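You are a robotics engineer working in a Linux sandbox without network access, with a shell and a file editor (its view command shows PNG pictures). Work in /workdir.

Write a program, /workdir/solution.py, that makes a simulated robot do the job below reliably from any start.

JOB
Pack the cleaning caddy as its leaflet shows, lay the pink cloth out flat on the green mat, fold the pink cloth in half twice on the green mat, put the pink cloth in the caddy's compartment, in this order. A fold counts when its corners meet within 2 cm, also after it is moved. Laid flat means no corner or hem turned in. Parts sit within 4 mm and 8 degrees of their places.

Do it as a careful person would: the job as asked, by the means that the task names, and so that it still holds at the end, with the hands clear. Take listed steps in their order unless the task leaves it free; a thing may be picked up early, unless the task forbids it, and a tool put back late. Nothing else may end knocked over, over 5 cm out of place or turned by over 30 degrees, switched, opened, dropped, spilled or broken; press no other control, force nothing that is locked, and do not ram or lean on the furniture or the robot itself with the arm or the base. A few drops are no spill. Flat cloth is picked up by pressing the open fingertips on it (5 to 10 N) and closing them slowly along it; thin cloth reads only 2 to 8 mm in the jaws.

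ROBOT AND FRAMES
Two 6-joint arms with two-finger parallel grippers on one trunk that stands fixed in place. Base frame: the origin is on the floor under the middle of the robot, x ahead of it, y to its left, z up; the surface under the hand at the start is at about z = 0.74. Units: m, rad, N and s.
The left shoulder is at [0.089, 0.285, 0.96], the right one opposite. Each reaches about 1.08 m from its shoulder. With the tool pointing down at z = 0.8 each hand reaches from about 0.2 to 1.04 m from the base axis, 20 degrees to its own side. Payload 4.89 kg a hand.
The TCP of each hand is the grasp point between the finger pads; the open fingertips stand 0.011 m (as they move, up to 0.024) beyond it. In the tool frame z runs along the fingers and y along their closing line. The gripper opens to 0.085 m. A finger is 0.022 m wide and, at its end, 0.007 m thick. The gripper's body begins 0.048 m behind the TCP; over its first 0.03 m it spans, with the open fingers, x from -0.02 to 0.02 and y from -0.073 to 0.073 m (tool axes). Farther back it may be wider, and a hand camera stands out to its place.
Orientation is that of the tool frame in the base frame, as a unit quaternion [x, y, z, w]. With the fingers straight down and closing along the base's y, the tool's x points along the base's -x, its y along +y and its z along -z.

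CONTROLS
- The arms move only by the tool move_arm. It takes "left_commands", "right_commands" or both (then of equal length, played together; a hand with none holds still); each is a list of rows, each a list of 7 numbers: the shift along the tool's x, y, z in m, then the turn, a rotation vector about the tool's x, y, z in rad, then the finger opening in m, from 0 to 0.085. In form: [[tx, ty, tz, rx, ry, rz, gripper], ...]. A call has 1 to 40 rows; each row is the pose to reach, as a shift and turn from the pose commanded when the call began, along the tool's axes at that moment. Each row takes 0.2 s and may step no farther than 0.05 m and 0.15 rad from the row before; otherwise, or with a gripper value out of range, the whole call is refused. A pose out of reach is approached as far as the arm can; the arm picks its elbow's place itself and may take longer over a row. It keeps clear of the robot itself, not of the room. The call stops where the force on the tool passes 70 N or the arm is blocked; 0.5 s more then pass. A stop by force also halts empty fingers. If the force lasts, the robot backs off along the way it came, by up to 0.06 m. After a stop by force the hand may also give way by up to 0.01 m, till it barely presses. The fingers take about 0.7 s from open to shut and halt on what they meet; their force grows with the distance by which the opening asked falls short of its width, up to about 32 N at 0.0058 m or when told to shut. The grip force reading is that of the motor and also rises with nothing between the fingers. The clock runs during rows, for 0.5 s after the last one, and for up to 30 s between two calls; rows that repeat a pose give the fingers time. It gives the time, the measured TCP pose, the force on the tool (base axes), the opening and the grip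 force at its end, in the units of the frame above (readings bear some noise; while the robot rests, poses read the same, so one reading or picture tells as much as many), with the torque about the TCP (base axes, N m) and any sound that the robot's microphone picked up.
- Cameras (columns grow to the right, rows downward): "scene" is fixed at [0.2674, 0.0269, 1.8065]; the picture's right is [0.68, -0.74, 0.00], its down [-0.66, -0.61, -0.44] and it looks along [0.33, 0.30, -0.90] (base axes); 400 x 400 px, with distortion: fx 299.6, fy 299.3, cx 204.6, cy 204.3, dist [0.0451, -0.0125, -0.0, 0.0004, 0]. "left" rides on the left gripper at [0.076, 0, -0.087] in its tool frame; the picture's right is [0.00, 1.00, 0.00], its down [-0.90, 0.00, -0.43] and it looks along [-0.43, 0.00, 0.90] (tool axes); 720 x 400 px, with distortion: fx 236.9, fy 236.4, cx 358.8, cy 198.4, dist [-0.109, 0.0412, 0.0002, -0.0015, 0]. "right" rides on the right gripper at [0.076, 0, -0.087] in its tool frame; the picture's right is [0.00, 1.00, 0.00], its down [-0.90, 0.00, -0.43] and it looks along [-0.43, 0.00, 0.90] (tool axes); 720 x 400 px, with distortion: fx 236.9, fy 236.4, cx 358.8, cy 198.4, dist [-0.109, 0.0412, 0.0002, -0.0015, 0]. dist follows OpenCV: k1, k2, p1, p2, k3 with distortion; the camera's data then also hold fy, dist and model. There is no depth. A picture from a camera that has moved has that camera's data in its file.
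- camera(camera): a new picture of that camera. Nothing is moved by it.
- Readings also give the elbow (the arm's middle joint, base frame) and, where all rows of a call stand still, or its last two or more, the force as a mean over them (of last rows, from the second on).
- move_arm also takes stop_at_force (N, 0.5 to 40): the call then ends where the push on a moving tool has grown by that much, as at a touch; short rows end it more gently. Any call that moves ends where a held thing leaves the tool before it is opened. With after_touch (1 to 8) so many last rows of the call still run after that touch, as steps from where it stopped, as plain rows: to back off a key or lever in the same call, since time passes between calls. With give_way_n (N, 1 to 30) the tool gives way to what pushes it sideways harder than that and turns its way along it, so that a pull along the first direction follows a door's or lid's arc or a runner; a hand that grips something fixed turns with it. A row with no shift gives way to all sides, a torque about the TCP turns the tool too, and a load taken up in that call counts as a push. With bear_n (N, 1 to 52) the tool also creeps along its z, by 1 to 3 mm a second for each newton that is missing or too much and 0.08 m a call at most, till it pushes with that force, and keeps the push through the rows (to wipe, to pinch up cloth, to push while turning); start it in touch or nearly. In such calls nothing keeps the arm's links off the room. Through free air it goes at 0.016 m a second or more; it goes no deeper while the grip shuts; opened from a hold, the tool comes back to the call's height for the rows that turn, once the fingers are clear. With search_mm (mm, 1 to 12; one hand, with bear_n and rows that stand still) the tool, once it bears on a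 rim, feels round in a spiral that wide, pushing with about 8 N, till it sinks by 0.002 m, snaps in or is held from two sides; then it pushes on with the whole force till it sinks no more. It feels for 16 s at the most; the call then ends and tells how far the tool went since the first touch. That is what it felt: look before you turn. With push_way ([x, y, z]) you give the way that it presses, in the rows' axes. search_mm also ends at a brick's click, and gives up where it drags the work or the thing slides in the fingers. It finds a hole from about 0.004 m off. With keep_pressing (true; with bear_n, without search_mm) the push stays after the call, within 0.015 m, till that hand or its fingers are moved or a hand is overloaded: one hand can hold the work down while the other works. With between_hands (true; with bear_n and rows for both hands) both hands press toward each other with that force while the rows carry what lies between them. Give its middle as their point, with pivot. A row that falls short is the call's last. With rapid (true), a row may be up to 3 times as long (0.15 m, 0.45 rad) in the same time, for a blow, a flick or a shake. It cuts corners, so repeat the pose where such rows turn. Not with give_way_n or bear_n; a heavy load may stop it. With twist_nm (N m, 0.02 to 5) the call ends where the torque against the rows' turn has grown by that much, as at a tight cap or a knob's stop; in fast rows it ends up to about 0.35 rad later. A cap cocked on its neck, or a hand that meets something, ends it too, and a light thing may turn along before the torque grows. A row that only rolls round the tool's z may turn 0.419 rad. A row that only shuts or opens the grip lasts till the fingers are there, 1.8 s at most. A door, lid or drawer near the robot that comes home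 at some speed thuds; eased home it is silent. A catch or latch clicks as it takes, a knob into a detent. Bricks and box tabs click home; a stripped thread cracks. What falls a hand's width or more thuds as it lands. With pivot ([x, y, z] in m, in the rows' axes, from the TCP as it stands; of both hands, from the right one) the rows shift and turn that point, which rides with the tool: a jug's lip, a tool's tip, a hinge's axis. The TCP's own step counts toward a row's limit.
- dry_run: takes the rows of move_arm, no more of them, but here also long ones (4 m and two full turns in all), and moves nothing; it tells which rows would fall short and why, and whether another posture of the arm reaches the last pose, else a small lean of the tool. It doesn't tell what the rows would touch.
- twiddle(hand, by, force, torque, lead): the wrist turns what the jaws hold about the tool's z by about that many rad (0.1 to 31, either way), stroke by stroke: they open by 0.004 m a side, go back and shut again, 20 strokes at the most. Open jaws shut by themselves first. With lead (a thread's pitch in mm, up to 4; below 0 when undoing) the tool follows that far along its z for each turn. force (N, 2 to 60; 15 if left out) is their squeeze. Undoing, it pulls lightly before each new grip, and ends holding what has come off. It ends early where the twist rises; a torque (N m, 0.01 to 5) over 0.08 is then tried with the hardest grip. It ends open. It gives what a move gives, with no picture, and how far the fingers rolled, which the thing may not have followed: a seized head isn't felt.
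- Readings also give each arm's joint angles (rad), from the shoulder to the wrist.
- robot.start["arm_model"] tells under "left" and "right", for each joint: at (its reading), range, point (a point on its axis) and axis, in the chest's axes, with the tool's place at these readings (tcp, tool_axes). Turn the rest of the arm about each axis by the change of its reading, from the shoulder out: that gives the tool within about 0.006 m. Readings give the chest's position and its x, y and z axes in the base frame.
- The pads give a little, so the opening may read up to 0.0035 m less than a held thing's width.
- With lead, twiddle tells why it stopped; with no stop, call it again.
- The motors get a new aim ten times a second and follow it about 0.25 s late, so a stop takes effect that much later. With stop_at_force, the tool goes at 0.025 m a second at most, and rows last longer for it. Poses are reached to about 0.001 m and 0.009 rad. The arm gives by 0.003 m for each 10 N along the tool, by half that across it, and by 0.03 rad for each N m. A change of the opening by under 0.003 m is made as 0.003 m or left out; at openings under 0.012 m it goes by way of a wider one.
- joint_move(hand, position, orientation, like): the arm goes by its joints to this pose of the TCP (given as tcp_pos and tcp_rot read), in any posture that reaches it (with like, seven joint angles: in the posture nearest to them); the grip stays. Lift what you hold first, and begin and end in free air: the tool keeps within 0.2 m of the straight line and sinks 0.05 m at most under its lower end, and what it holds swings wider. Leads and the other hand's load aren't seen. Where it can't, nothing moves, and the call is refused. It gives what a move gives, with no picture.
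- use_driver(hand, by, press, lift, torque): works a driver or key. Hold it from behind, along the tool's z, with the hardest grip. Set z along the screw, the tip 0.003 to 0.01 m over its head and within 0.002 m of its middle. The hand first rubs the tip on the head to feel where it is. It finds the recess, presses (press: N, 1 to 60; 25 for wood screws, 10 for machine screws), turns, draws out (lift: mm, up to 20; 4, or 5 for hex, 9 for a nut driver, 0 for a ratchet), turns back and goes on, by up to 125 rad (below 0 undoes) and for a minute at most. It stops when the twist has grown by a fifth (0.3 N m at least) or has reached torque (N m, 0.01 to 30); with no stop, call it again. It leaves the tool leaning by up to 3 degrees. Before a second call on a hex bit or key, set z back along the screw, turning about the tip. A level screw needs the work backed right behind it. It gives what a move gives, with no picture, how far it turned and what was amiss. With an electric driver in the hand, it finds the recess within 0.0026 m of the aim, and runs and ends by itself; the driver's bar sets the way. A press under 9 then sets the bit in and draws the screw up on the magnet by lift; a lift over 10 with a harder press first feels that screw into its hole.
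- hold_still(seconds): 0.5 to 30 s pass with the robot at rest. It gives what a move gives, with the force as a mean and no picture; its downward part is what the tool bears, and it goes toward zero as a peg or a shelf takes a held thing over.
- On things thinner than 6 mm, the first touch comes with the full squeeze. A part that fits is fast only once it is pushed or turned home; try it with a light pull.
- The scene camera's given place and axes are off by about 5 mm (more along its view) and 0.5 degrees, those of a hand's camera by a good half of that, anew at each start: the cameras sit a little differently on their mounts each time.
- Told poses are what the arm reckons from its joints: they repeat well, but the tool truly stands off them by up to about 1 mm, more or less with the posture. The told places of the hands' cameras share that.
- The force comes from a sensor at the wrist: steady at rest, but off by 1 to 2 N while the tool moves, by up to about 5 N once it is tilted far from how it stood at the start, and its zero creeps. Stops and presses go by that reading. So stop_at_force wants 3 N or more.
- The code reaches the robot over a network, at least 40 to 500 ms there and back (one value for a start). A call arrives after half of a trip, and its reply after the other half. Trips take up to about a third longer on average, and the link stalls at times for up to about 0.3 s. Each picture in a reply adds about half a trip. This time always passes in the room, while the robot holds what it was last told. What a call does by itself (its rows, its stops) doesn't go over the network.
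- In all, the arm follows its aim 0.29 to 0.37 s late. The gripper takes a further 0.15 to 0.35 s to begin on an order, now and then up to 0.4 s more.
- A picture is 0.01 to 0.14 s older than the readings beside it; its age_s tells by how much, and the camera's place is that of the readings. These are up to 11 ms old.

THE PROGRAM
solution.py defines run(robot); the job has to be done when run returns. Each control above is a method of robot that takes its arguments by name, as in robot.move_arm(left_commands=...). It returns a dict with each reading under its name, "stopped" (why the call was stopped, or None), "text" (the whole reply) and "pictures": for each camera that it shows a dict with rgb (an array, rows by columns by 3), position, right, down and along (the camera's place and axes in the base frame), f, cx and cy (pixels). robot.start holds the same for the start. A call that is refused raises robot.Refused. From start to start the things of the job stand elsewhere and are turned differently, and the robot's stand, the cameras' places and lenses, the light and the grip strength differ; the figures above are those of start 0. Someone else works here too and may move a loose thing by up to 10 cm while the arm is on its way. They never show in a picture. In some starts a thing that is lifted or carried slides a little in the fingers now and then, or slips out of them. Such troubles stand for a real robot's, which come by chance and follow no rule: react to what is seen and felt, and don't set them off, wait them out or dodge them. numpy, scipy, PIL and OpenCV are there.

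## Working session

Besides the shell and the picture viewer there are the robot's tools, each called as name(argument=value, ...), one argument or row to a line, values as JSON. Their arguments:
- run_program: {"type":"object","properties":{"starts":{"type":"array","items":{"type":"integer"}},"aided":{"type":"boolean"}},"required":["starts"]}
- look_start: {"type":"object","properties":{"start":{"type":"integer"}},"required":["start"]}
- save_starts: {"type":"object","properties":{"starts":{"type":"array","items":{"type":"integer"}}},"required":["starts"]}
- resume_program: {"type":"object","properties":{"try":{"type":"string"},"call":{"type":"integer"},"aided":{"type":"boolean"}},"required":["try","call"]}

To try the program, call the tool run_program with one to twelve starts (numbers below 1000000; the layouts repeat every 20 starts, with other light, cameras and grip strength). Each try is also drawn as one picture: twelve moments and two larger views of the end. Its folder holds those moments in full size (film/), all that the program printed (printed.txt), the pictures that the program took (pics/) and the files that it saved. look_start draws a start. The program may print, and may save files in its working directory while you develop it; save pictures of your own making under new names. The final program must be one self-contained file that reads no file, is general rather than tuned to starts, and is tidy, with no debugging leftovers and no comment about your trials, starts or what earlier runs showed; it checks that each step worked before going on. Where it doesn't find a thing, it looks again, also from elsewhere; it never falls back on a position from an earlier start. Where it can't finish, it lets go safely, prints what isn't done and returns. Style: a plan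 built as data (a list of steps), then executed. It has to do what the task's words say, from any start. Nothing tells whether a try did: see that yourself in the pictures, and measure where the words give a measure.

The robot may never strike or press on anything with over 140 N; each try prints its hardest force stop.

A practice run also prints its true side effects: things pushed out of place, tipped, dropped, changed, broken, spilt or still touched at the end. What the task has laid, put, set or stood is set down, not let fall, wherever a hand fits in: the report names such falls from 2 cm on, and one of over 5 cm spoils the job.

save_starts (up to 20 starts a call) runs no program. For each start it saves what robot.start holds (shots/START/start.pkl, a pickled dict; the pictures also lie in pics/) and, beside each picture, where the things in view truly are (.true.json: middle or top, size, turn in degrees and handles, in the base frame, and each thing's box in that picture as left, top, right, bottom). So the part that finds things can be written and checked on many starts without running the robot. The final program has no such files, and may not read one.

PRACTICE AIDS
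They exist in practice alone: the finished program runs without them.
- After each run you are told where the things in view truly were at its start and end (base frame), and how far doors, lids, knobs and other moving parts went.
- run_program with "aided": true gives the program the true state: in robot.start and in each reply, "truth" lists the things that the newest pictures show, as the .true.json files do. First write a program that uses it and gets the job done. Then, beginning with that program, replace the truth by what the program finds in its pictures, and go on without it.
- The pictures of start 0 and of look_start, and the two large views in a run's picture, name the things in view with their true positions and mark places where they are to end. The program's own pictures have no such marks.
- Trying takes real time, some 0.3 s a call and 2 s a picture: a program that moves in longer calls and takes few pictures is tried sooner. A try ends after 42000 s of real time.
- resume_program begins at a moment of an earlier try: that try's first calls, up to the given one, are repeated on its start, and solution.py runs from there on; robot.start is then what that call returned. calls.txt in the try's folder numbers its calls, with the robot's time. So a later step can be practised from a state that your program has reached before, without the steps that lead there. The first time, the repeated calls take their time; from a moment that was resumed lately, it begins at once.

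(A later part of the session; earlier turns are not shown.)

```bash
cd /workdir; cat dev/j_fold.py dev/k_plan.py dev/z_debug.py; cat dev/mk.sh dev/brief.sh dev/short.sh dev/w.sh dev/snaps.py dev/zoom.py dev/films.py
```

```text
# ---------------------------------------------------------------- folding and stowing

def draping(lean):
    """Stations that lay a hanging fold down. The fingers lean before it lands, lest its layers shift on each other."""
    last = np.clip(lean, 0.5, 0.8)
    return (0.2, 0.17, lean), (0.18, 0.132, lean), (0.12, 0.095, lean), (0.04, 0.012 + 0.01 * last, last), (0, 0.009 + 0.01 * last, last)


def framed(outline, toward):
    """The fitted corners, so ordered that the last two lie toward this direction, and how far the outline strays."""
    corners, stray = outline.frame()
    first = np.argmin((corners + np.roll(corners, -1, 0)) @ toward)
    return np.roll(corners, -first, 0), stray


def see_folded(bench, near, floor=MAT_Z):
    """Looks at the cloth from close by and checks that it has the shape that its folds so far should give it."""
    outline = bench.cloth = see_cloth(bench, near, 0.28, floor + 0.004 * bench.folds, -np.pi / 2 if bench.folds == 1 else 0.0)
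    corners, stray = framed(outline, heading(0))
    sides = np.linalg.norm(corners - np.roll(corners, -1, 0), axis=1)
    log('   folded? sides', sides.round(4), 'stray %.4f' % stray)
    if stray > 0.02 or np.abs(sides - CLOTH / np.array([2, bench.folds] * 2)).max() > 0.025:
        raise Rumpled('the fold is not neat')


def plan_drape(bench, inset, opening, ways, lean):
    """How both hands can pinch the cloth's middle line, lift it and lay it down along one of these ways; or None."""
    rig, centre, plans = bench.rig, np.maximum(bench.zone.middle, [0.575, -np.inf]), []
    corners, _ = framed(bench.cloth, heading(0))
    left, right = (corners[0] + corners[3]) / 2, (corners[1] + corners[2]) / 2
    across, middle, half = unit(left - right), (left + right) / 2, np.linalg.norm(left - right) / 2 - inset
    for way, flips in itertools.product(ways, itertools.product((0, np.pi), repeat=2)):
        spots = {hand: Spot(middle + half * SIDE[hand] * across, SIDE[hand] * across, flip, opening) for hand, flip in zip(HANDS, flips)}
        for swing in wrap(angle_of(way) - angle_of(across) + np.array([-0.5, 0.5]) * np.pi):
            if abs(swing) > 2.0 or not all(wrist_allows(hand, spot.yaw, spot.yaw + swing) for hand, spot in spots.items()):
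                continue
            lift, lay = {}, {}
            for hand, spot in spots.items():
                lift[hand] = [tip_pose(rig, hand, at(middle + share * (centre - 0.09 * way - middle)
                                                     + half * SIDE[hand] * heading(angle_of(across) + share * swing), MAT_Z + 0.17),
                                       down(spot.yaw + share * swing)) for share in np.linspace(0, 1, 2 + int(abs(swing) / 0.28))]
                end = centre + 0.095 * way + half * SIDE[hand] * heading(angle_of(across) + swing)
                lay[hand] = laying_way(rig, hand, end, way, spot.yaw + swing, draping(lean))
            gap = leeway(bench, {hand: approach + lift[hand] + lay[hand] for hand, approach in pinch_ways(bench, spots).items()})
            if gap > -0.015:
                plans.append((min(gap, 0.01) - 0.001 * sum(abs(spot.yaw) for spot in spots.values()), spots, lift, lay, way))
    log('   drapes', lean, [round(float(plan[0]), 3) for plan in plans])
    return max(plans, key=lambda plan: plan[0])[1:] if plans else None


def drape(bench, inset, opening, ways, leans):
    """Lifts the cloth by its middle line, so that its halves hang together, and lays them down."""
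    rig = bench.rig
    plan = next(filter(None, (plan_drape(bench, inset, opening, ways, lean) for lean in leans)), None)
    if not plan:
        raise Rumpled('the middle of the cloth is out of reach')
    spots, lift, lay, way = plan
    bench.folds += 1
    pinch(bench, spots)
    show(bench, 'pinched')
    carry(rig, {hand: lift[hand][:1] for hand in HANDS}, step=0.03)
    show(bench, 'lifted'); film(bench, 'lifted')
    carry(rig, {hand: lift[hand][1:] + lay[hand][:1] for hand in HANDS}, step=0.03, rest=4)
    show(bench, 'hang')
    carry(rig, {hand: lay[hand][1:] for hand in HANDS}, step=0.025, rest=1)
    show(bench, 'laid')
    middle = np.mean([tip_of(rig, hand)[:2] for hand in HANDS], axis=0) - 0.065 * way
    let_go(rig, HANDS, 0.025)
    see_folded(bench, middle)


def fold_once(bench):
    drape(bench, 0.018, 0.04, heading(np.array([-0.5, 0.5]) * np.pi).T, (0.6 * (VARIANT & 1), 0))


def fold_again(bench):
    drape(bench, 0.015, 0.055 if VARIANT & 2 else 0.045, [heading(np.pi)], (1.15, 0.9, 0.6))


def bite(bench):
    """Grips the folded cloth at its last fold, with the left hand aslant, and lifts it."""
    rig, lean = bench.rig, 0.7
    corners, _ = framed(bench.cloth, heading(np.pi))
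    edge, yaw = (corners[2] + corners[3]) / 2 + [0.002, 0], angle_of(corners[2] - corners[3])
    out = heading(yaw + np.pi / 2)
    turn = Rot.from_rotvec(lean * np.cross(UP, at(out, 0))) * down(yaw)

    def jaws(back, opening, rise=0.0):
        lower_tip = at(edge + back * out, MAT_Z + 0.002 + 0.007 * np.sin(lean) + rise)
        return lower_tip - turn.apply([0, opening / 2, tip_reach(opening)]), turn, opening

    travel(rig, bench.room, 'left', *jaws(0.02, 0.05, 0.06))
    rig.follow({'left': [jaws(0.015, 0.05), jaws(0.002, 0.05)]})
    rig.follow({'left': [jaws(0.002 - 0.02 * t, 0.05 - 0.034 * t) for t in np.linspace(0, 1, 9)[1:]]})
    rig.fingers(['left'], [0.01, 0, 0])
    show(bench, 'bitten'); film(bench, 'bitten', ['left'])
    if not holding(rig, ['left']):
        let_go(rig, ['left'])
        raise Trouble('the fingers have missed the cloth')
    bench.spots = {'left': Spot(edge, out, 0, 0.05)}
    carry(rig, {'left': [tip_pose(rig, 'left', at(edge - back * out, MAT_Z + rise), turn) for back, rise in ((0.045, 0.1), (0.07, 0.185))]},
          step=0.02)
    show(bench, 'up'); film(bench, 'up', ['left'])


def stow(bench):
    """Lays the folded cloth into the compartment, from the back to the front."""
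    rig = bench.rig
    bench.find_caddy()
    see_folded(bench, bench.cloth.middle)
    caddy = bench.caddy
    way, middle = -heading(caddy.yaw), caddy.place(Caddy.COMPARTMENT)
    for lean in (1.2, 1.0, 0.8, 0.6):
        lay = laying_way(rig, 'left', middle + 0.066 * way, way, caddy.yaw + np.pi / 2,
                         ((0.115, 0.19, lean), (0.115, 0.135, lean), (0.068, 0.103, lean), (0.03, 0.065, (lean + 0.6) / 2), (0, 0.03, 0.6)))
        if room_for(rig, bench.room, 'left', np.array([p for p, _, _ in lay]), Rot.concatenate([r for _, r, _ in lay]), 0.022).min() > -0.008:
            break
    log('   stow lean', lean)
    bite(bench)
    carry(rig, {'left': lay[:1]}, step=0.03, rest=4)
    show(bench, 'over')
    carry(rig, {'left': lay[1:]}, step=0.02, rest=1)
    show(bench, 'laid')
    let_go(rig, ['left'], 0.022)
    see_folded(bench, middle, Caddy.FLOOR_Z)
    log('   in caddy', np.abs(caddy.own(bench.cloth.line) - Caddy.COMPARTMENT).max(0), bench.cloth.middle - middle)
    if np.abs(caddy.own(bench.cloth.line) - Caddy.COMPARTMENT).max() > Caddy.COMPARTMENT_HALF + 0.003:
        raise Rumpled('the cloth is not inside the compartment')


# ---------------------------------------------------------------- the job

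# `again` names the step to go back to after a failure; `tries` is how often the step may fail.
Step = namedtuple('Step', 'name routine arguments again tries')
LAY_FLAT = 'lay the cloth out flat'
PLAN = [
    Step('find the mat, the caddy and the items', survey, (), None, 3),
    *[Step('pack the ' + item.name, pack, (item,), None, 4) for item in ITEMS],
    Step('find room for the cloth', find_zone, (), None, 2),
    Step(LAY_FLAT, lay_flat, (), None, 2),
    Step('fold the cloth in half', fold_once, (), LAY_FLAT, 4),
    Step('fold the cloth in half again', fold_again, (), LAY_FLAT, 4),
    Step('put the cloth in the compartment', stow, (), LAY_FLAT, 4),
]


def free_hands(bench):
    """After a failure: sets down what the hands still hold and takes them clear."""
    rig = bench.rig
    if bench.zone:
        bench.let_go_at = lay_down(bench)
    elif bench.room:
        if rig.grip['left'] < rig.width('left') - 0.002:
            rig.go('left', at(rig.position('left'), MAT_Z + 0.03), step=0.005, stop_at_force=5)
        rig.fingers(['left'], [min(rig.width('left') + 0.012, OPEN)])
        rig.follow({'left': [raised(rig, 'left', 0.95)]})


def execute(bench, plan):
    """Works through the plan. Returns the steps that are not done."""
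    names, failures, index = [step.name for step in plan], dict.fromkeys(plan, 0), 0
    while index < len(plan):
        step = plan[index]
        log('==', step.name)
        try:
            step.routine(bench, *step.arguments)
            index += 1
        except (Trouble, bench.rig.robot.Refused) as trouble:
            print('Could not %s: %s.' % (step.name, trouble))
            log('TROUBLE', trouble)
            free_hands(bench)
            failures[step] += 1
            if failures[step] == step.tries or out_of_time(bench):
                break
            index = names.index(step.again or step.name)
    return plan[index:]


def run(robot):
    robot = dev_setup(robot)
    bench = Bench(Rig(robot))
    left = execute(bench, PLAN)
    if bench.zone:
        bench.rig.follow({hand: [raised(bench.rig, hand), aside(bench, hand)] for hand in HANDS})
    print('Not done: %s.' % '; '.join(step.name for step in left) if left else 'Done.')

# ---------------------------------------------------------------- debugging aids
import time, pickle
MODEL = {'left': {'at': [-0.21502, -0.09809, 0.0, 1.86785, 1.77238, 1.56957, -0.21433], 'range': [[-2.96706, 2.96706], [-1.65806, 1.95477], [0.0, 0.0], [0.03491, 2.86234], [-1.15192, 4.76475], [-2.96706, 2.96706], [-3.05433, 3.05433]], 'point': [[0.06, 0.42, 0.0], [0.0894, 0.2852, 0.0], [0.0894, 0.2852, 0.0], [0.0208, 0.4043, 0.423], [0.3962, 0.4863, 0.3455], [0.4233, 0.3622, 0.3455], [0.5213, 0.3835, 0.2458]], 'axis': [[0.0, 0.0, -1.0], [-0.2133, 0.977, 0.0], [0.0, 0.0, 0.0], [-0.2133, 0.977, 0.0], [0.2133, -0.977, 0.0], [0.977, 0.2133, 0.0029], [-0.003, 0.0006, 1.0]], 'slides': [False, False, False, False, False, False, False], 'tcp': [0.5218, 0.3834, 0.1038], 'tool_axes': [[-1.0, -0.0007, -0.003], [-0.0007, 1.0, -0.0006], [0.003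, -0.0006, -1.0]]}, 'right': {'at': [0.47578, 0.366, 0.0, 1.45491, 1.82143, 1.57097, 0.47543], 'range': [[-2.96706, 2.96706], [-1.65806, 1.95477], [0.0, 0.0], [0.03491, 2.86234], [-1.15192, 4.76475], [-2.96706, 2.96706], [-3.05433, 3.05433]], 'point': [[0.06, -0.42, 0.0], [-0.0032, -0.2973, 0.0], [-0.0032, -0.2973, 0.0], [0.192, -0.3441, 0.3968], [0.5296, -0.1702, 0.2998], [0.4715, -0.0573, 0.2998], [0.5604, -0.0115, 0.1998]], 'axis': [[0.0, 0.0, 1.0], [-0.458, 0.8889, 0.0], [0.0, 0.0, 0.0], [-0.458, 0.8889, 0.0], [0.458, -0.8889, 0.0], [-0.8889, -0.458, -0.0005], [0.0005, 0.0, -1.0]], 'slides': [False, False, False, False, False, False, False], 'tcp': [0.5605, -0.0115, 0.0578], 'tool_axes': [[-1.0, -0.0003, -0.0005], [-0.0003, 1.0, 0.0], [0.0005, 0.0, -1.0]]}}
_LOG = open('log.txt', 'w', buffering=1)
def log(*a): print(*a, file=_LOG)
class Spy:
    def __init__(s, robot):
        s._r = robot; s.start = robot.start; s.Refused = robot.Refused; s.truth = {t['name']: t for t in robot.start.get('truth') or []}; s.n = 0; s.clock = 0
        s.resumed = 'arm_model' not in s.start
        if 'left_tcp_pos' not in s.start: s.start = s.hold_still(seconds=0.5)
        s.start = dict(s.start); s.start.setdefault('arm_model', MODEL)
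    def __getattr__(s, name):
        f = getattr(s._r, name)
        def call(**kw):
            t = time.time(); r = f(**kw); s.n += 1
            for x in r.get('truth') or []: s.truth[x['name']] = x
            if 'clock' in r:
                if not r['stopped'] and any(w in r['text'] for w in ('short', 'near', 'reach')): log('   TEXT', ' / '.join(l for l in r['text'].split('\n') if any(w in l for w in ('short', 'near', 'reach')))[:300])
                s.clock = r['clock']
                hs = [h for h in HANDS if h + '_commands' in kw or kw.get('hand') == h] or HANDS
                log('#%d t=%.1f' % (s.n, r['clock']), *['%s%s F%s%s w%.4f' % (h[0], r[h + '_tcp_pos'], r[h + '_contact_force'], ' M%s' % r[h + '_moment'] if 'bear_n' in kw else '', r[h + '_grip_width']) for h in hs],
                      *['%s=%s' % (k, v) for k, v in kw.items() if 'commands' not in k and k != 'push_way'], ('STOP ' + r['stopped'][:150]) if r['stopped'] else '', *[l for l in r['text'].split('\n') if 'sound' in l or 'heard' in l or 'felt' in l], '(%.0fs)' % (time.time() - t))
            elif name == 'camera':
                c = [x for x in r.get('truth') or [] if x['name'] == 'pink cloth']
                log('#%d pic %s' % (s.n, kw['camera']), *(['cloth', c[0]['own_corners'], 'open', c[0]['lies_open'], 'top', c[0]['top_z']] if c and SHOW_CLOTH[0] else []))
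            return r
        return call
SHOW_CLOTH = [True]
SHOT = [0]; RECORDS = []; VARIANT = 0; ROUNDS = 11; TRIAL = dict(depth=0.028, opening=0.04, press=0); RNG = np.random.default_rng()
def truth_corners(bench):
    c = bench.rig.robot.truth.get('pink cloth')
    return (np.array(c['own_corners']), c['lies_open']) if c else (np.zeros((4, 3)), 0)
def show(bench, text):
    c, o = truth_corners(bench); d = lambda i, j: int(round(1000 * float(np.linalg.norm(c[i] - c[j]))))
    log('   TRUE', text, c.round(3).tolist(), '01', d(0, 1), '23', d(2, 3), '03', d(0, 3), '12', d(1, 2), '02', d(0, 2), '13', d(1, 3), 'open', o)
def draw(bench, marks=(), text=''):
    view = bench.view; mid = view.on_level(view.centre, MAT_Z)[0] if view.position[2] < 1.08 else bench.zone.middle
    g = Grid(mid, 0.26, 0.001)
    im = (np.clip(view.sample(view.colour, g.points(MAT_Z + 0.002)) * 1.25, 0, 1) * 255).astype(np.uint8)[:, :, ::-1].copy()
    px = lambda p: tuple(int(round(v)) for v in ((np.asarray(p)[:2] - g.low) / g.cell)[::-1])
    for i, p in enumerate(truth_corners(bench)[0]):
        cv2.circle(im, px(view.on_level(view.project(p), MAT_Z)[0]), 6, [(255, 0, 0), (0, 255, 255), (255, 255, 0), (0, 0, 0)][i], 2)
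    for p in marks: cv2.drawMarker(im, px(p), (255, 255, 255), cv2.MARKER_TILTED_CROSS, 16, 2)
    im = im[::-1, ::-1].copy()
    cv2.putText(im, '%d o%.2f %s' % (bench.rig.robot.n, truth_corners(bench)[1], text), (4, 26), 0, 0.9, (0, 255, 255), 2)
    cv2.imwrite('snap_%02d.jpg' % SHOT[0], im)
def record(bench, outline):
    SHOT[0] += 1; draw(bench); v = bench.view; rig = bench.rig
    RECORDS.append(dict(n=rig.robot.n, pic=dict(rgb=v.rgb, position=v.position, right=v.axes[:, 0], down=v.axes[:, 1], along=v.axes[:, 2], f=v.focal[0], fy=v.focal[1], cx=v.centre[0], cy=v.centre[1], dist=v.dist),
                        tcp=rig.position('left'), quat=rig.turn('left').as_quat(), width=rig.width('left'), truth=rig.robot.truth.get('pink cloth'), zone=vars(bench.zone)))
    pickle.dump(RECORDS, open('cloth.pkl', 'wb')); show(bench, 'seen %d' % SHOT[0])
def note_choice(bench, tips, beliefs, taken, score):
    draw(bench, [tips[i].xy for i in taken], 's%.2f' % score)
    RECORDS[-1].update(taken=taken, beliefs=beliefs, tips=[tuple(t) for t in tips]); c = truth_corners(bench)[0]
    log('   CHOICE', taken, round(score, 2), *['%s%d/%.2f/%dmm' % ('*' * (i in taken), np.degrees(t.angle), beliefs[i], 1000 * np.linalg.norm(c[:, :2] - t.xy, axis=1).min()) for i, t in enumerate(tips) if t.angle < 2.5 or i in taken])
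def new_trial():
    TRIAL.update(depth=float(RNG.choice([0.022, 0.028])), opening=float(RNG.choice([0.028, 0.034, 0.04])), press=int(RNG.integers(2))); log('   TRIAL', TRIAL)
def note_pinch(bench, spots, attempt):
    c = truth_corners(bench)[0]
    for h, spot in spots.items():
        d = np.linalg.norm(c - tip_of(bench.rig, h), axis=1)
        log('   PINCH', h, 'try', attempt, 'open %.3f w %.4f' % (spot.opening, bench.rig.width(h)), 'corner', d.argmin(), '%dmm' % (1000 * d.min()))
def note_hang(bench, spots):
    c = truth_corners(bench)[0]
    log('   HANG', *['%s %s' % (h[0], (1000 * np.linalg.norm(c - tip_of(bench.rig, h), axis=1)).astype(int).tolist()) for h in spots], 'drop', (1000 * (tip_of(bench.rig, list(spots)[0])[2] - c[:, 2])).astype(int).tolist())
def pic_of(v):
    return dict(rgb=v.rgb, position=v.position, right=v.axes[:, 0], down=v.axes[:, 1], along=v.axes[:, 2], f=v.focal[0], fy=v.focal[1], cx=v.centre[0], cy=v.centre[1], dist=v.dist)
def second_view(bench):
    rig = bench.rig; rig.go('left', rig.position('left') + [0, 0.17, -0.06]); v = bench.look()
    RECORDS[-1]['second'] = dict(pic=pic_of(v), tcp=rig.position('left'), quat=rig.turn('left').as_quat(), width=rig.width('left'))
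DROP = [None]
def note_fallen(bench, item, shape):
    t = bench.rig.robot.truth.get(item.name)
    log('   FALLEN', item.name, None if shape is None else (shape.middle.round(4).tolist(), shape.axis.round(2).tolist()), 'true', {k: t[k] for k in t if k not in ('name', 'box')} if t else None)
def note_lifted(bench, item, held, grasp):
    if DROP[0] == item.name:
        DROP[0] = None; rig = bench.rig; log('   TEST DROP', item.name)
        rig.go('left', rig.position('left') + 0.03 * UP, Rot.from_rotvec(0.45 * at(heading(RNG.uniform(0, 6.28)), 0)) * rig.turn('left')); rig.fingers(['left'], [grasp.opening]); rig.go('left', rig.position('left') + 0.04 * UP, rest=4); rig.fingers(['left'], [0])
def setup19(robot):
    rig = Rig(robot); SHOW_CLOTH[0] = False
    bench = Bench(rig); bench.corner = np.array([0.406, 0.577]); bench.room = Room(0.598, 0.775); bench.room.things['caddy'] = Caddy((0.66, 0.385), 0)
    for item in ITEMS: bench.room.things[item.name] = bench.seat_of(item)
    bench.zone = Zone(0.406, 0.775, -0.25, 0.17)
    return bench
FILM = []
def film(bench, text, hands=HANDS):
    for h in hands:
        im = np.asarray(bench.rig.robot.camera(camera=h)['pictures'][h]['rgb'])[130:400, 210:510, ::-1].copy()
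        cv2.putText(im, '%s %s w%.1f' % (h[0], text, 1000 * bench.rig.width(h)), (3, 14), 0, 0.5, (0, 255, 255), 1); FILM.append(im)
    pickle.dump(FILM, open('film.pkl', 'wb'))
T0 = time.time(); LIMIT = 560
def out_of_time(bench): return bench.rig.robot.clock > LIMIT
def dev_setup(robot):
    global VARIANT
    robot = Spy(robot); SHOW_CLOTH[0] = False
    VARIANT = int(RNG.integers(4)); DROP[0] = ITEMS[RNG.integers(6)].name if RNG.random() < 0.6 else None
    log('VARIANT', VARIANT, 'DROP', DROP[0]); return robot
#!/bin/bash
cd /workdir/dev; cat a_core.py b_room.py c_sight.py d_items.py f_bench.py g_pack.py "$@" > ../solution.py; python3 -m pyflakes ../solution.py 2>/dev/null || python3 -m py_compile ../solution.py
#!/bin/bash
for d in "$@"; do echo "=== $d"; sed -n '/== lay_flat/,$p' $d/log.txt | grep -E 'MOVE|PINCH|span|TROUBLE|flat\?|^== ' | sed -E 's/ +flat\? sides.*stray 0.(...) area (....).*/\n s\1 a\2/; s/ +MOVE (.{4}).*/ \1/; s/ +PINCH (.)[a-z]* try (.) open 0.0(..) w 0.0(...) corner (.) ([0-9]+)mm/ \1:w\4c\5@\6/; s/TROUBLE the cloth has slipped from the fingers/SLIP/; s/ +span 0.(...) way / sp\1 /' | tr '\n' '~' | sed 's/~~/ |/g; s/~/ /g; s/w0/w/g' | tr -s ' '; echo; done
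#!/bin/bash
grep -E 'TRUE|STOP|TROUBLE|\?|==|PINCH|leeway|caddy' $1/log.txt | grep -v 'TRUE seen' | cut -c1-230 | sed -E 's/TRUE ([a-z 0-9]+) \[\[.*\]\]/\1/'
#!/bin/bash
grep -v ' pic ' $1/log.txt | sed -E 's/ F\[[^]]*\]//g; s/ M\[[^]]*\]//g; s/([lr])\[[^,]*, [^,]*, ([^]]*)\]/\1 \2/g; s/TRUE ([a-z 0-9]+) \[\[.*\]\]/\1/' | cut -c1-150
import sys,glob,cv2,numpy as np
# usage: snaps.py size maxcols dir...
size=int(sys.argv[1]); mc=int(sys.argv[2]); rows=[]
for d in sys.argv[3:]:
    ims=[cv2.resize(cv2.imread(f),(size,size),interpolation=cv2.INTER_AREA) for f in sorted(glob.glob(d+'/**/snap_*.jpg',recursive=True))[1:]]
    for im in ims: cv2.putText(im,d.split('/')[-1][-8:],(4,size-6),0,0.45,(255,255,255),1)
    rows+=[ims[i:i+mc] for i in range(0,len(ims),mc)]
n=max(map(len,rows))
cv2.imwrite('/workdir/my/a.png',np.vstack([np.hstack(r+[np.zeros((size,size,3),np.uint8)]*(n-len(r))) for r in rows]))
import sys,os; sys.path.insert(0,'/workdir/dev')
from off import *
use('a_core','b_room','c_sight','d_items','h_outline')
# usage: zoom.py cols half cell run:k,k ...
cols=int(sys.argv[1]); half=float(sys.argv[2]); cell=float(sys.argv[3]); ims=[]
for a in sys.argv[4:]:
    d,ks=a.split(':'); R=pickle.load(open(sorted(glob.glob('/workdir/runs/*'+d+'/cloth.pkl'))[-1],'rb'))
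    for r in ([r for r in R if str(r['n']) in ks.split(',')] if ks[0]!='-' else R[int(ks):]):
        v=View(r['pic'],r['tcp'],Rot.from_quat(r['quat']),r['width']); o=spot_cloth(v); g=Grid(o.middle,half,cell); P=g.points(MAT_Z+0.003)
        c=v.sample(v.colour,P); m=cloth_mask(v,P); L=c[...,0]; w=ndimage.gaussian_filter(m*1.,0.03/cell); base=ndimage.gaussian_filter(L*m,0.03/cell)/np.maximum(w,1e-3)
        im=np.clip(c*1.25,0,1); e=np.clip(0.65+2.2*(L/np.maximum(base,1e-3)-1),0,1); im[m]=(e[...,None]*[1,0.75,0.85])[m]; im=(im*255).astype(np.uint8)[:,:,::-1].copy()
        px=lambda p: tuple(int(round(x)) for x in ((np.asarray(p)[:2]-g.low)/g.cell)[::-1])
        if r['truth']:
          for i,p in enumerate(r['truth']['own_corners']): cv2.circle(im,px(v.on_level(v.project(p),MAT_Z+0.003)[0]),5,[(255,0,0),(0,255,255),(255,255,0),(0,0,0)][i],2)
        for i in r.get('taken',()): cv2.drawMarker(im,px(r['tips'][i][0]),(255,255,255),cv2.MARKER_TILTED_CROSS,14,1)
        im=im[::-1,::-1].copy(); cv2.putText(im,'%s #%d %.2f'%(d[-3:],r['n'],r['truth']['lies_open'] if r['truth'] else 0),(3,14),0,0.5,(0,255,255),1); ims.append(im[:int(2*half/cell),:int(2*half/cell)])
while len(ims)%cols: ims.append(ims[0]*0)
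cv2.imwrite('/workdir/my/a.png',np.vstack([np.hstack(ims[i:i+cols]) for i in range(0,len(ims),cols)]))
import sys,pickle,cv2,numpy as np
F=pickle.load(open(sys.argv[1]+'/film.pkl','rb')); cols=int(sys.argv[2]); z=float(sys.argv[3]) if len(sys.argv)>3 else 1
if len(sys.argv)>4: F=[F[int(i)] for i in sys.argv[4].split(',')]
elif cols%2==0 and len(F)%(2*cols)==0: F=[f for i in range(0,len(F),2*cols) for f in F[i:i+2*cols:2]+F[i+1:i+2*cols:2]]
F=[cv2.resize(f,None,fx=z,fy=z,interpolation=cv2.INTER_CUBIC) for f in F]
while len(F)%cols: F.append(F[0]*0)
cv2.imwrite('/workdir/my/a.png',np.vstack([np.hstack(F[i:i+cols]) for i in range(0,len(F),cols)]))
```

```bash
cd /workdir; cat dev/c_sight.py dev/d_items.py
```

```text
# ---------------------------------------------------------------- seeing the bench

MAT_RGB = np.array([0.375, 0.5, 0.43], np.float32)


class View(Picture):
    """A picture of the left hand's camera, with its colours set right by the mat and the gripper masked out."""

    def __init__(self, data, tcp, turn, opening, mat_rgb=None):
        super().__init__(data)
        raw = cv2.GaussianBlur(self.rgb.astype(np.float32), (0, 0), 0.6) + 1
        red, blue = raw[..., 0] / raw[..., 1], raw[..., 2] / raw[..., 1]
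        mat = (red > 0.55) & (red < 0.85) & (blue > red) & (blue < 1.0) & (raw[..., 1] > 45)
        self.mat_rgb = np.median(raw[mat], axis=0) if mat.mean() > 0.06 or mat_rgb is None else mat_rgb
        self.colour = (raw * MAT_RGB / self.mat_rgb).astype(np.float32)
        self.hue, self.saturation, self.light = np.moveaxis(cv2.cvtColor(self.colour, cv2.COLOR_RGB2HSV), -1, 0)
        self.clear = self.past_gripper(tcp, turn, opening)

    def past_gripper(self, tcp, turn, opening):
        """1 where the view is not blocked by the gripper."""
        rows, columns = self.rgb.shape[:2]
        pixels = np.stack(np.meshgrid(np.arange(1.5, columns, 4), np.arange(1.5, rows, 4)), -1)
        rays = self.rays(pixels)
        rays /= np.linalg.norm(rays, axis=1, keepdims=True)
        own, radii = hand_balls(opening)
        centres = tcp + turn.apply(own) - self.position
        ahead = (own[:, 2] > -0.08)
        along = rays @ centres[ahead].T
        blocked = ((centres[ahead] ** 2).sum(1) - along ** 2 < (radii[ahead] + 0.003) ** 2).any(1)
        return cv2.resize(1 - blocked.reshape(pixels.shape[:2]).astype(np.float32), (columns, rows))

    def paint(self, hue, spread, least):
        """How much each pixel shows a colour of this hue and at least this saturation, from 0 to 1."""
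        off = np.abs((self.hue - hue + 180) % 360 - 180)
        return (np.clip(0.5 + (spread - off) / (0.6 * spread), 0, 1) * np.clip(0.5 + (self.saturation - least) / (0.5 * least), 0, 1)
                * np.clip(self.light / 0.03 - 1.5, 0, 1)).astype(np.float32)

    def mat(self):
        return self.paint(146, 28, 0.13) * (self.saturation < 0.42) * (self.light > 0.24)


def mat_bounds(view):
    """The mat's front and left edge and the foot of the leaflet behind the caddy, or None."""
    grid = Grid((0.7, 0.15), np.array([0.5, 0.75]), 0.002)
    mat = view.sample(view.mat() * view.clear, grid.points(MAT_Z)) > 0.5
    x, y = grid.xy[:, 0, 0], grid.xy[0, :, 1]
    along, across = x[mat.sum(1) * grid.cell > 0.25], y[mat.sum(0) * grid.cell > 0.1]
    if not len(along) or not len(across):
        return None
    behind = x[mat[:, np.abs(y - across.max() + 0.27) < 0.17].sum(1) * grid.cell > 0.12]
    return (along.min(), across.max(), behind.max()) if len(behind) else None


def spot_caddy(view):
    """The caddy's rough place: where a grey slab of its size has mat all around it."""
    grid = Grid((0.7, 0.4), 0.48, 0.004)
    points = grid.points(MAT_Z + 0.02)
    seen = view.sample(view.clear, points)
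    mat = view.sample(view.mat(), points) * seen
    grey = view.sample(((view.light < 0.62) & (view.saturation < 0.3)).astype(np.float32), points) * seen * (1 - mat)
    stamp = Grid((0, 0), 0.24, grid.cell)
    best = (0.0, None)
    for yaw in np.radians(np.arange(-40, 41, 2.5)):
        outside = (np.abs(Caddy((0, 0), yaw).own(stamp.xy)) - Caddy.HALF).max(-1)
        inner, outer = [(band / band.sum()).astype(np.float32) for band in (outside < -0.002, (outside > 0.004) & (outside < 0.022))]
        score = (cv2.filter2D(grey - mat, -1, inner, borderType=cv2.BORDER_CONSTANT)
                 + cv2.filter2D(mat - 0.5 * grey, -1, outer, borderType=cv2.BORDER_CONSTANT))
        if score.max() > best[0]:
            best = (score.max(), Caddy(grid.xy[np.unravel_index(np.argmax(score), score.shape)], yaw))
    return best[1] if best[0] > 1.0 else None


def caddy_edges(view, caddy, reach):
    """Where the caddy's sides border on the mat: rows of pixel column and row, height, axis and side."""
    green = np.ascontiguousarray(view.colour[..., 1] - view.colour[..., 0])
    mat, offsets, found = view.mat() * view.clear, np.arange(-reach - 0.004, reach + 0.004, 0.00025), []
    for axis, side in [(a, s) for a in (0, 1) for s in (-1, 1)]:
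        z = MAT_Z if side * caddy.own(view.position)[axis] > Caddy.HALF[axis] else Caddy.RIM_Z
        along = np.arange(0.012 - Caddy.HALF[1 - axis], Caddy.HALF[1 - axis] - 0.011, 0.006)
        own = np.zeros((len(along), len(offsets), 2))
        own[..., axis], own[..., 1 - axis] = side * (Caddy.HALF[axis] + offsets), along[:, None]
        points = np.dstack([caddy.place(own), np.full(own.shape[:2], z)])
        profile = ndimage.gaussian_filter1d(view.sample(green, points), 1, axis=0)
        rise = ndimage.gaussian_filter1d(profile, 3, axis=1, order=1)
        rows, peak = np.arange(len(along)), 16 + np.argmax(rise[:, 16:-16], axis=1)
        on_mat, grey = view.sample(mat, points), view.sample(view.clear * (view.light < 0.62), points)
        good = ((on_mat[rows, peak + 10] > 0.6) & (on_mat[rows, peak - 12] < 0.4) & (grey[rows, peak - 12] > 0.9)
                & (np.abs(profile[rows, peak - 12]) < 0.05) & (peak > 16) & (peak < len(offsets) - 17))
        found += [(*pixel, z, axis, side) for pixel in view.project(points[rows, peak])[good]]
    return np.array(found).reshape(-1, 5)


def edge_misses(view, caddy, edges, mount=np.zeros(6)):
    """By how many pixels, roughly, the edges lie off the caddy's sides, if the camera sits off by `mount`."""
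    turn = view.axes @ Rot.from_rotvec(mount[:3]).as_matrix() @ view.axes.T
    origin, rays = view.position + view.axes @ mount[3:], view.rays(edges[:, :2]) @ turn.T
    depth = (edges[:, 2] - origin[2]) / rays[:, 2]
    own = caddy.own(origin + rays * depth[:, None])
    axis = edges[:, 3].astype(int)
    return (edges[:, 4] * own[np.arange(len(own)), axis] - Caddy.HALF[axis]) * view.focal[0] / depth


def fit_caddy(views, caddy, calibrate=False):
    """The caddy's exact place from these views, or None if they do not show it near its assumed place.

    With `calibrate` the camera's seat on the gripper is fitted too; it is returned, and the views are corrected by it.
    """
    mount = Rot.identity(), np.zeros(3)
    for reach in (0.016, 0.005, 0.003):
        edges = [(view, caddy_edges(view, caddy, reach)) for view in views]
        edges = [(view, rows) for view, rows in edges if len(rows)]
        if not edges:
            return None

        def misses(p):
            seat = p[3:] if calibrate else np.zeros(6)
            moved = Caddy(caddy.middle + p[:2], caddy.yaw + p[2])
            return np.concatenate([edge_misses(view, moved, rows, seat) for view, rows in edges]
                                  + [p[:3] * [30, 30, 5], seat * np.repeat([100, 200], 3)])

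        fit = least_squares(misses, np.zeros(9 if calibrate else 3), loss='cauchy', f_scale=150 * reach, x_scale=1e-3)
        caddy = Caddy(caddy.middle + fit.x[:2], caddy.yaw + fit.x[2])
        if calibrate:
            step = Rot.from_rotvec(fit.x[3:6]), fit.x[6:]
            mount = mount[0] * step[0], mount[1] + mount[0].apply(step[1])
            for view in views:
                remount(view, *step)
    axes = np.concatenate([rows[:, 3] for _, rows in edges])
    agreeing = np.abs(fit.fun[:len(axes)]) < 1.0
    if min((agreeing & (axes == 0)).sum(), (agreeing & (axes == 1)).sum()) < 10:
        return None
    return (caddy, mount) if calibrate else caddy


# ---------------------------------------------------------------- seeing the things to pack

Item = namedtuple('Item', 'name well paint grips bands')
Item.radius = property(lambda item: max(radius for _, radius, _ in item.bands))
Item.height = property(lambda item: item.bands[-1][0])
COLOURED, PLAIN = 1, 2

# As the leaflet shows them: the well's place in the caddy, the colour (hue, spread, least saturation),
# the heights to grip at and the shape (top, radius and look of each band, from the foot up).
ITEMS = (
    Item('alcohol bottle', (0.066, 0.130), (215, 20, 0.36), (0.058,),
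         ((0.008, 0.0165, PLAIN), (0.063, 0.017, COLOURED), (0.07, 0.0165, PLAIN), (0.083, 0.009, COLOURED),
          (0.098, 0.003, COLOURED))),
    Item('contact cleaner can', (0.066, 0.072), (2, 13, 0.36), (0.07, 0.085),
         ((0.079, 0.0185, COLOURED), (0.081, 0.019, PLAIN), (0.103, 0.0163, COLOURED))),
    Item('swab tube', (0.0, 0.130), (126, 12, 0.26), (0.065, 0.08),
         ((0.005, 0.014, PLAIN), (0.073, 0.0147, COLOURED), (0.079, 0.015, PLAIN), (0.089, 0.016, COLOURED))),
    Item('flux pen', (0.0, 0.072), (50, 13, 0.36), (0.075, 0.1),
         ((0.011, 0.0085, PLAIN), (0.091, 0.0085, COLOURED), (0.118, 0.006, PLAIN))),
    Item('grease pot', (-0.066, 0.130), (268, 22, 0.2), (0.055,),
         ((0.004, 0.0205, PLAIN), (0.033, 0.0205, COLOURED), (0.039, 0.0205, PLAIN), (0.049, 0.022, COLOURED))),
    Item('solder tube', (-0.066, 0.072), (26, 11, 0.36), (0.065, 0.08),
         ((0.005, 0.0105, PLAIN), (0.071, 0.011, COLOURED), (0.077, 0.011, PLAIN), (0.086, 0.0115, COLOURED))),
)


def shape_of(item, foot, axis=UP):
    return Cylinder(foot, axis, item.radius, item.height)


class Matcher:
    """Compares the outline that an item would have in some pose with a view."""

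    def __init__(self, view, item, around):
        self.view, self.item = view, item
        paint = view.paint(*item.paint)
        rims = np.concatenate(self.rims(around))
        size = np.array(paint.shape[::-1])
        margin = 0.35 * np.ptp(np.clip(rims, 0, size), axis=0).max() + 8
        self.low = np.clip(rims.min(0) - margin, 0, size - 2).astype(int)
        high = np.clip(rims.max(0) + margin, self.low + 2, size).astype(int)
        self.zoom = int(np.clip(360 / (high - self.low).max(), 1, 6))

        def crop(layer):
            return cv2.resize(layer[self.low[1]:high[1], self.low[0]:high[0]].astype(np.float32), None, fx=self.zoom, fy=self.zoom)

        mat = (1 - paint) * view.mat()
        other = 1 - paint - mat
        self.clear, self.paint = crop(view.clear), crop(paint * view.clear)
        self.worth = {COLOURED: crop((paint - mat - 0.25 * other) * view.clear),
                      PLAIN: crop((0.4 * other - mat - 0.4 * paint) * view.clear)}

    def rims(self, shape):
        """The pixels of the lower and upper rim of each band."""
        first = unit(np.cross(shape.axis, [0.6, 0.7, 0.3]))
        angles = np.linspace(0, 2 * np.pi, 24, endpoint=False)[:, None]
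        ring = np.cos(angles) * first + np.sin(angles) * np.cross(shape.axis, first)
        bottoms = (0,) + tuple(band[0] for band in self.item.bands)
        return self.view.project([np.concatenate([shape.foot + z * shape.axis + radius * ring for z in (bottom, top)])
                                  for bottom, (top, radius, _) in zip(bottoms, self.item.bands)])

    def looks(self, shape):
        """Which band's look each pixel would show, the nearer bands drawn over the farther."""
        drawn = np.zeros(self.clear.shape, np.uint8)
        eye = (self.view.position - shape.foot) @ shape.axis
        for (top, _, look), rim in sorted(zip(self.item.bands, self.rims(shape)), key=lambda pair: -abs(eye - pair[0][0])):
            corners = np.clip(((rim - self.low + 0.5) * self.zoom - 0.5) * 16, -1e6, 1e6).astype(np.int32)
            cv2.fillConvexPoly(drawn, cv2.convexHull(corners), look, cv2.LINE_8, 4)
        return drawn

    def score(self, shape):
        drawn = self.looks(shape)
        return float(sum(worth[drawn == look].sum() for look, worth in self.worth.items())) / self.zoom ** 2

    def agreement(self, shape):
        """How well the item's colour in the view and in the drawing overlap, from 0 to 1."""
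        drawn = self.looks(shape) == COLOURED
        return float(self.paint[drawn].sum() / (self.clear[drawn].sum() + self.paint[~drawn].sum() + 20 * self.zoom ** 2))


def best_pose(views, item, posed, count, step=0.008, finest=0.0003):
    """The shape posed(p) that fits the views best, after its score; p holds `count` lengths that begin at zero."""
    matchers = [Matcher(view, item, posed(np.zeros(count))) for view in views]

    def score(p):
        return sum(matcher.score(posed(p)) for matcher in matchers)

    moves = np.array([move for move in itertools.product((-1, 0, 1), repeat=count) if 0 < np.count_nonzero(move) < 3])
    best, top = np.zeros(count), score(np.zeros(count))
    for _ in range(40):
        scores = [score(best + step * move) for move in moves]
        if max(scores) > top:
            best, top = best + step * moves[np.argmax(scores)], max(scores)
        elif step > finest:
            step /= 2
        else:
            break
    return top, posed(best)


def agreement(view, item, shape):
    return Matcher(view, item, shape).agreement(shape)


def refit(view, item, shape, step=0.008):
    """How well the item fits the view when standing near this place, and where it stands then."""
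    _, fitted = best_pose([view], item, lambda p: shape_of(item, shape.foot + at(p, 0)), 2, step)
    return agreement(view, item, fitted), fitted


def patches_of(view, item):
    """The largest patches of the item's colour: each one's middle pixel, and where on the bench that is, roughly."""
    patches = cv2.morphologyEx((view.paint(*item.paint) * view.clear > 0.6).astype(np.uint8), cv2.MORPH_CLOSE, np.ones((5, 5)))
    _, _, stats, middles = cv2.connectedComponentsWithStats(cv2.morphologyEx(patches, cv2.MORPH_OPEN, np.ones((3, 3))))
    for index in 1 + np.argsort(-stats[1:, cv2.CC_STAT_AREA])[:4]:
        xy = view.on_level(middles[index], MAT_Z + item.height / 2)[0]
        scale = view.focal[0] / np.linalg.norm(at(xy, MAT_Z + item.height / 2) - view.position)
        if stats[index, cv2.CC_STAT_AREA] > (0.009 * scale) ** 2:
            yield middles[index], xy


def spot_item(view, item, on_bench):
    """The item's shape if this view shows it standing on the mat, else None."""
    best = (0.5, None)
    for _, xy in patches_of(view, item):
        if on_bench(xy) and best[0] <= 0.75:
            best = max(best, refit(view, item, shape_of(item, at(xy, MAT_Z))), key=lambda pair: pair[0])
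    return best[1]


def tumbled(item, middle, axis):
    """Shapes near this one, shifted by three lengths and tipped by two more if they are given."""
    first = unit(np.cross(axis, [0.6, 0.7, 0.3]))
    tips = np.array([first, np.cross(axis, first)]) * 2 / item.height

    def posed(p):
        tipped = unit(axis + p[3:] @ tips[:len(p) - 3])
        return shape_of(item, middle + p[:3] - tipped * item.height / 2, tipped)
    return posed


def spot_fallen(views, item, near):
    """The item's shape, however it rests, from close views of the place `near`; None if they do not show it."""
    sights = [(view, next((pixel for pixel, xy in patches_of(view, item) if np.linalg.norm(xy - near) < 0.09), None)) for view in views]
    views, rays = [view for view, pixel in sights if pixel is not None], [view.rays(pixel)[0] for view, pixel in sights if pixel is not None]
    if len(views) < 2:
        return None
    across = [np.eye(3) - np.outer(unit(ray), unit(ray)) for ray in rays]
    middle = np.linalg.solve(sum(across), sum(matrix @ view.position for matrix, view in zip(across, views)))
    axes = [UP] + [at(heading(angle), 0) for angle in np.arange(8) * np.pi / 8]
    _, shape = max((best_pose(views, item, tumbled(item, middle, axis), 3, finest=0.004) for axis in axes), key=lambda fit: fit[0])
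    _, shape = best_pose(views, item, tumbled(item, shape.middle, shape.axis), 5, finest=0.002)
    fits = [best_pose(views, item, tumbled(item, shape.middle + slide * shape.axis, end * shape.axis), 5, 0.002)
            for end in (1, -1) for slide in (-0.012, 0, 0.012)]
    log('   fits', [round(fit[0]) for fit in fits])
    _, shape = max(fits, key=lambda fit: fit[0])
    if shape.axis[2] > 0.97 or abs(shape.axis[2]) * item.height < 0.008:
        _, shape = best_pose(views, item, tumbled(item, shape.middle, UP if shape.axis[2] > 0.5 else unit(at(shape.axis, 0))), 3, 0.001)
    log('   agreements', [round(agreement(view, item, shape), 2) for view in views])
    return shape if max(agreement(view, item, shape) for view in views) > 0.55 else None
```

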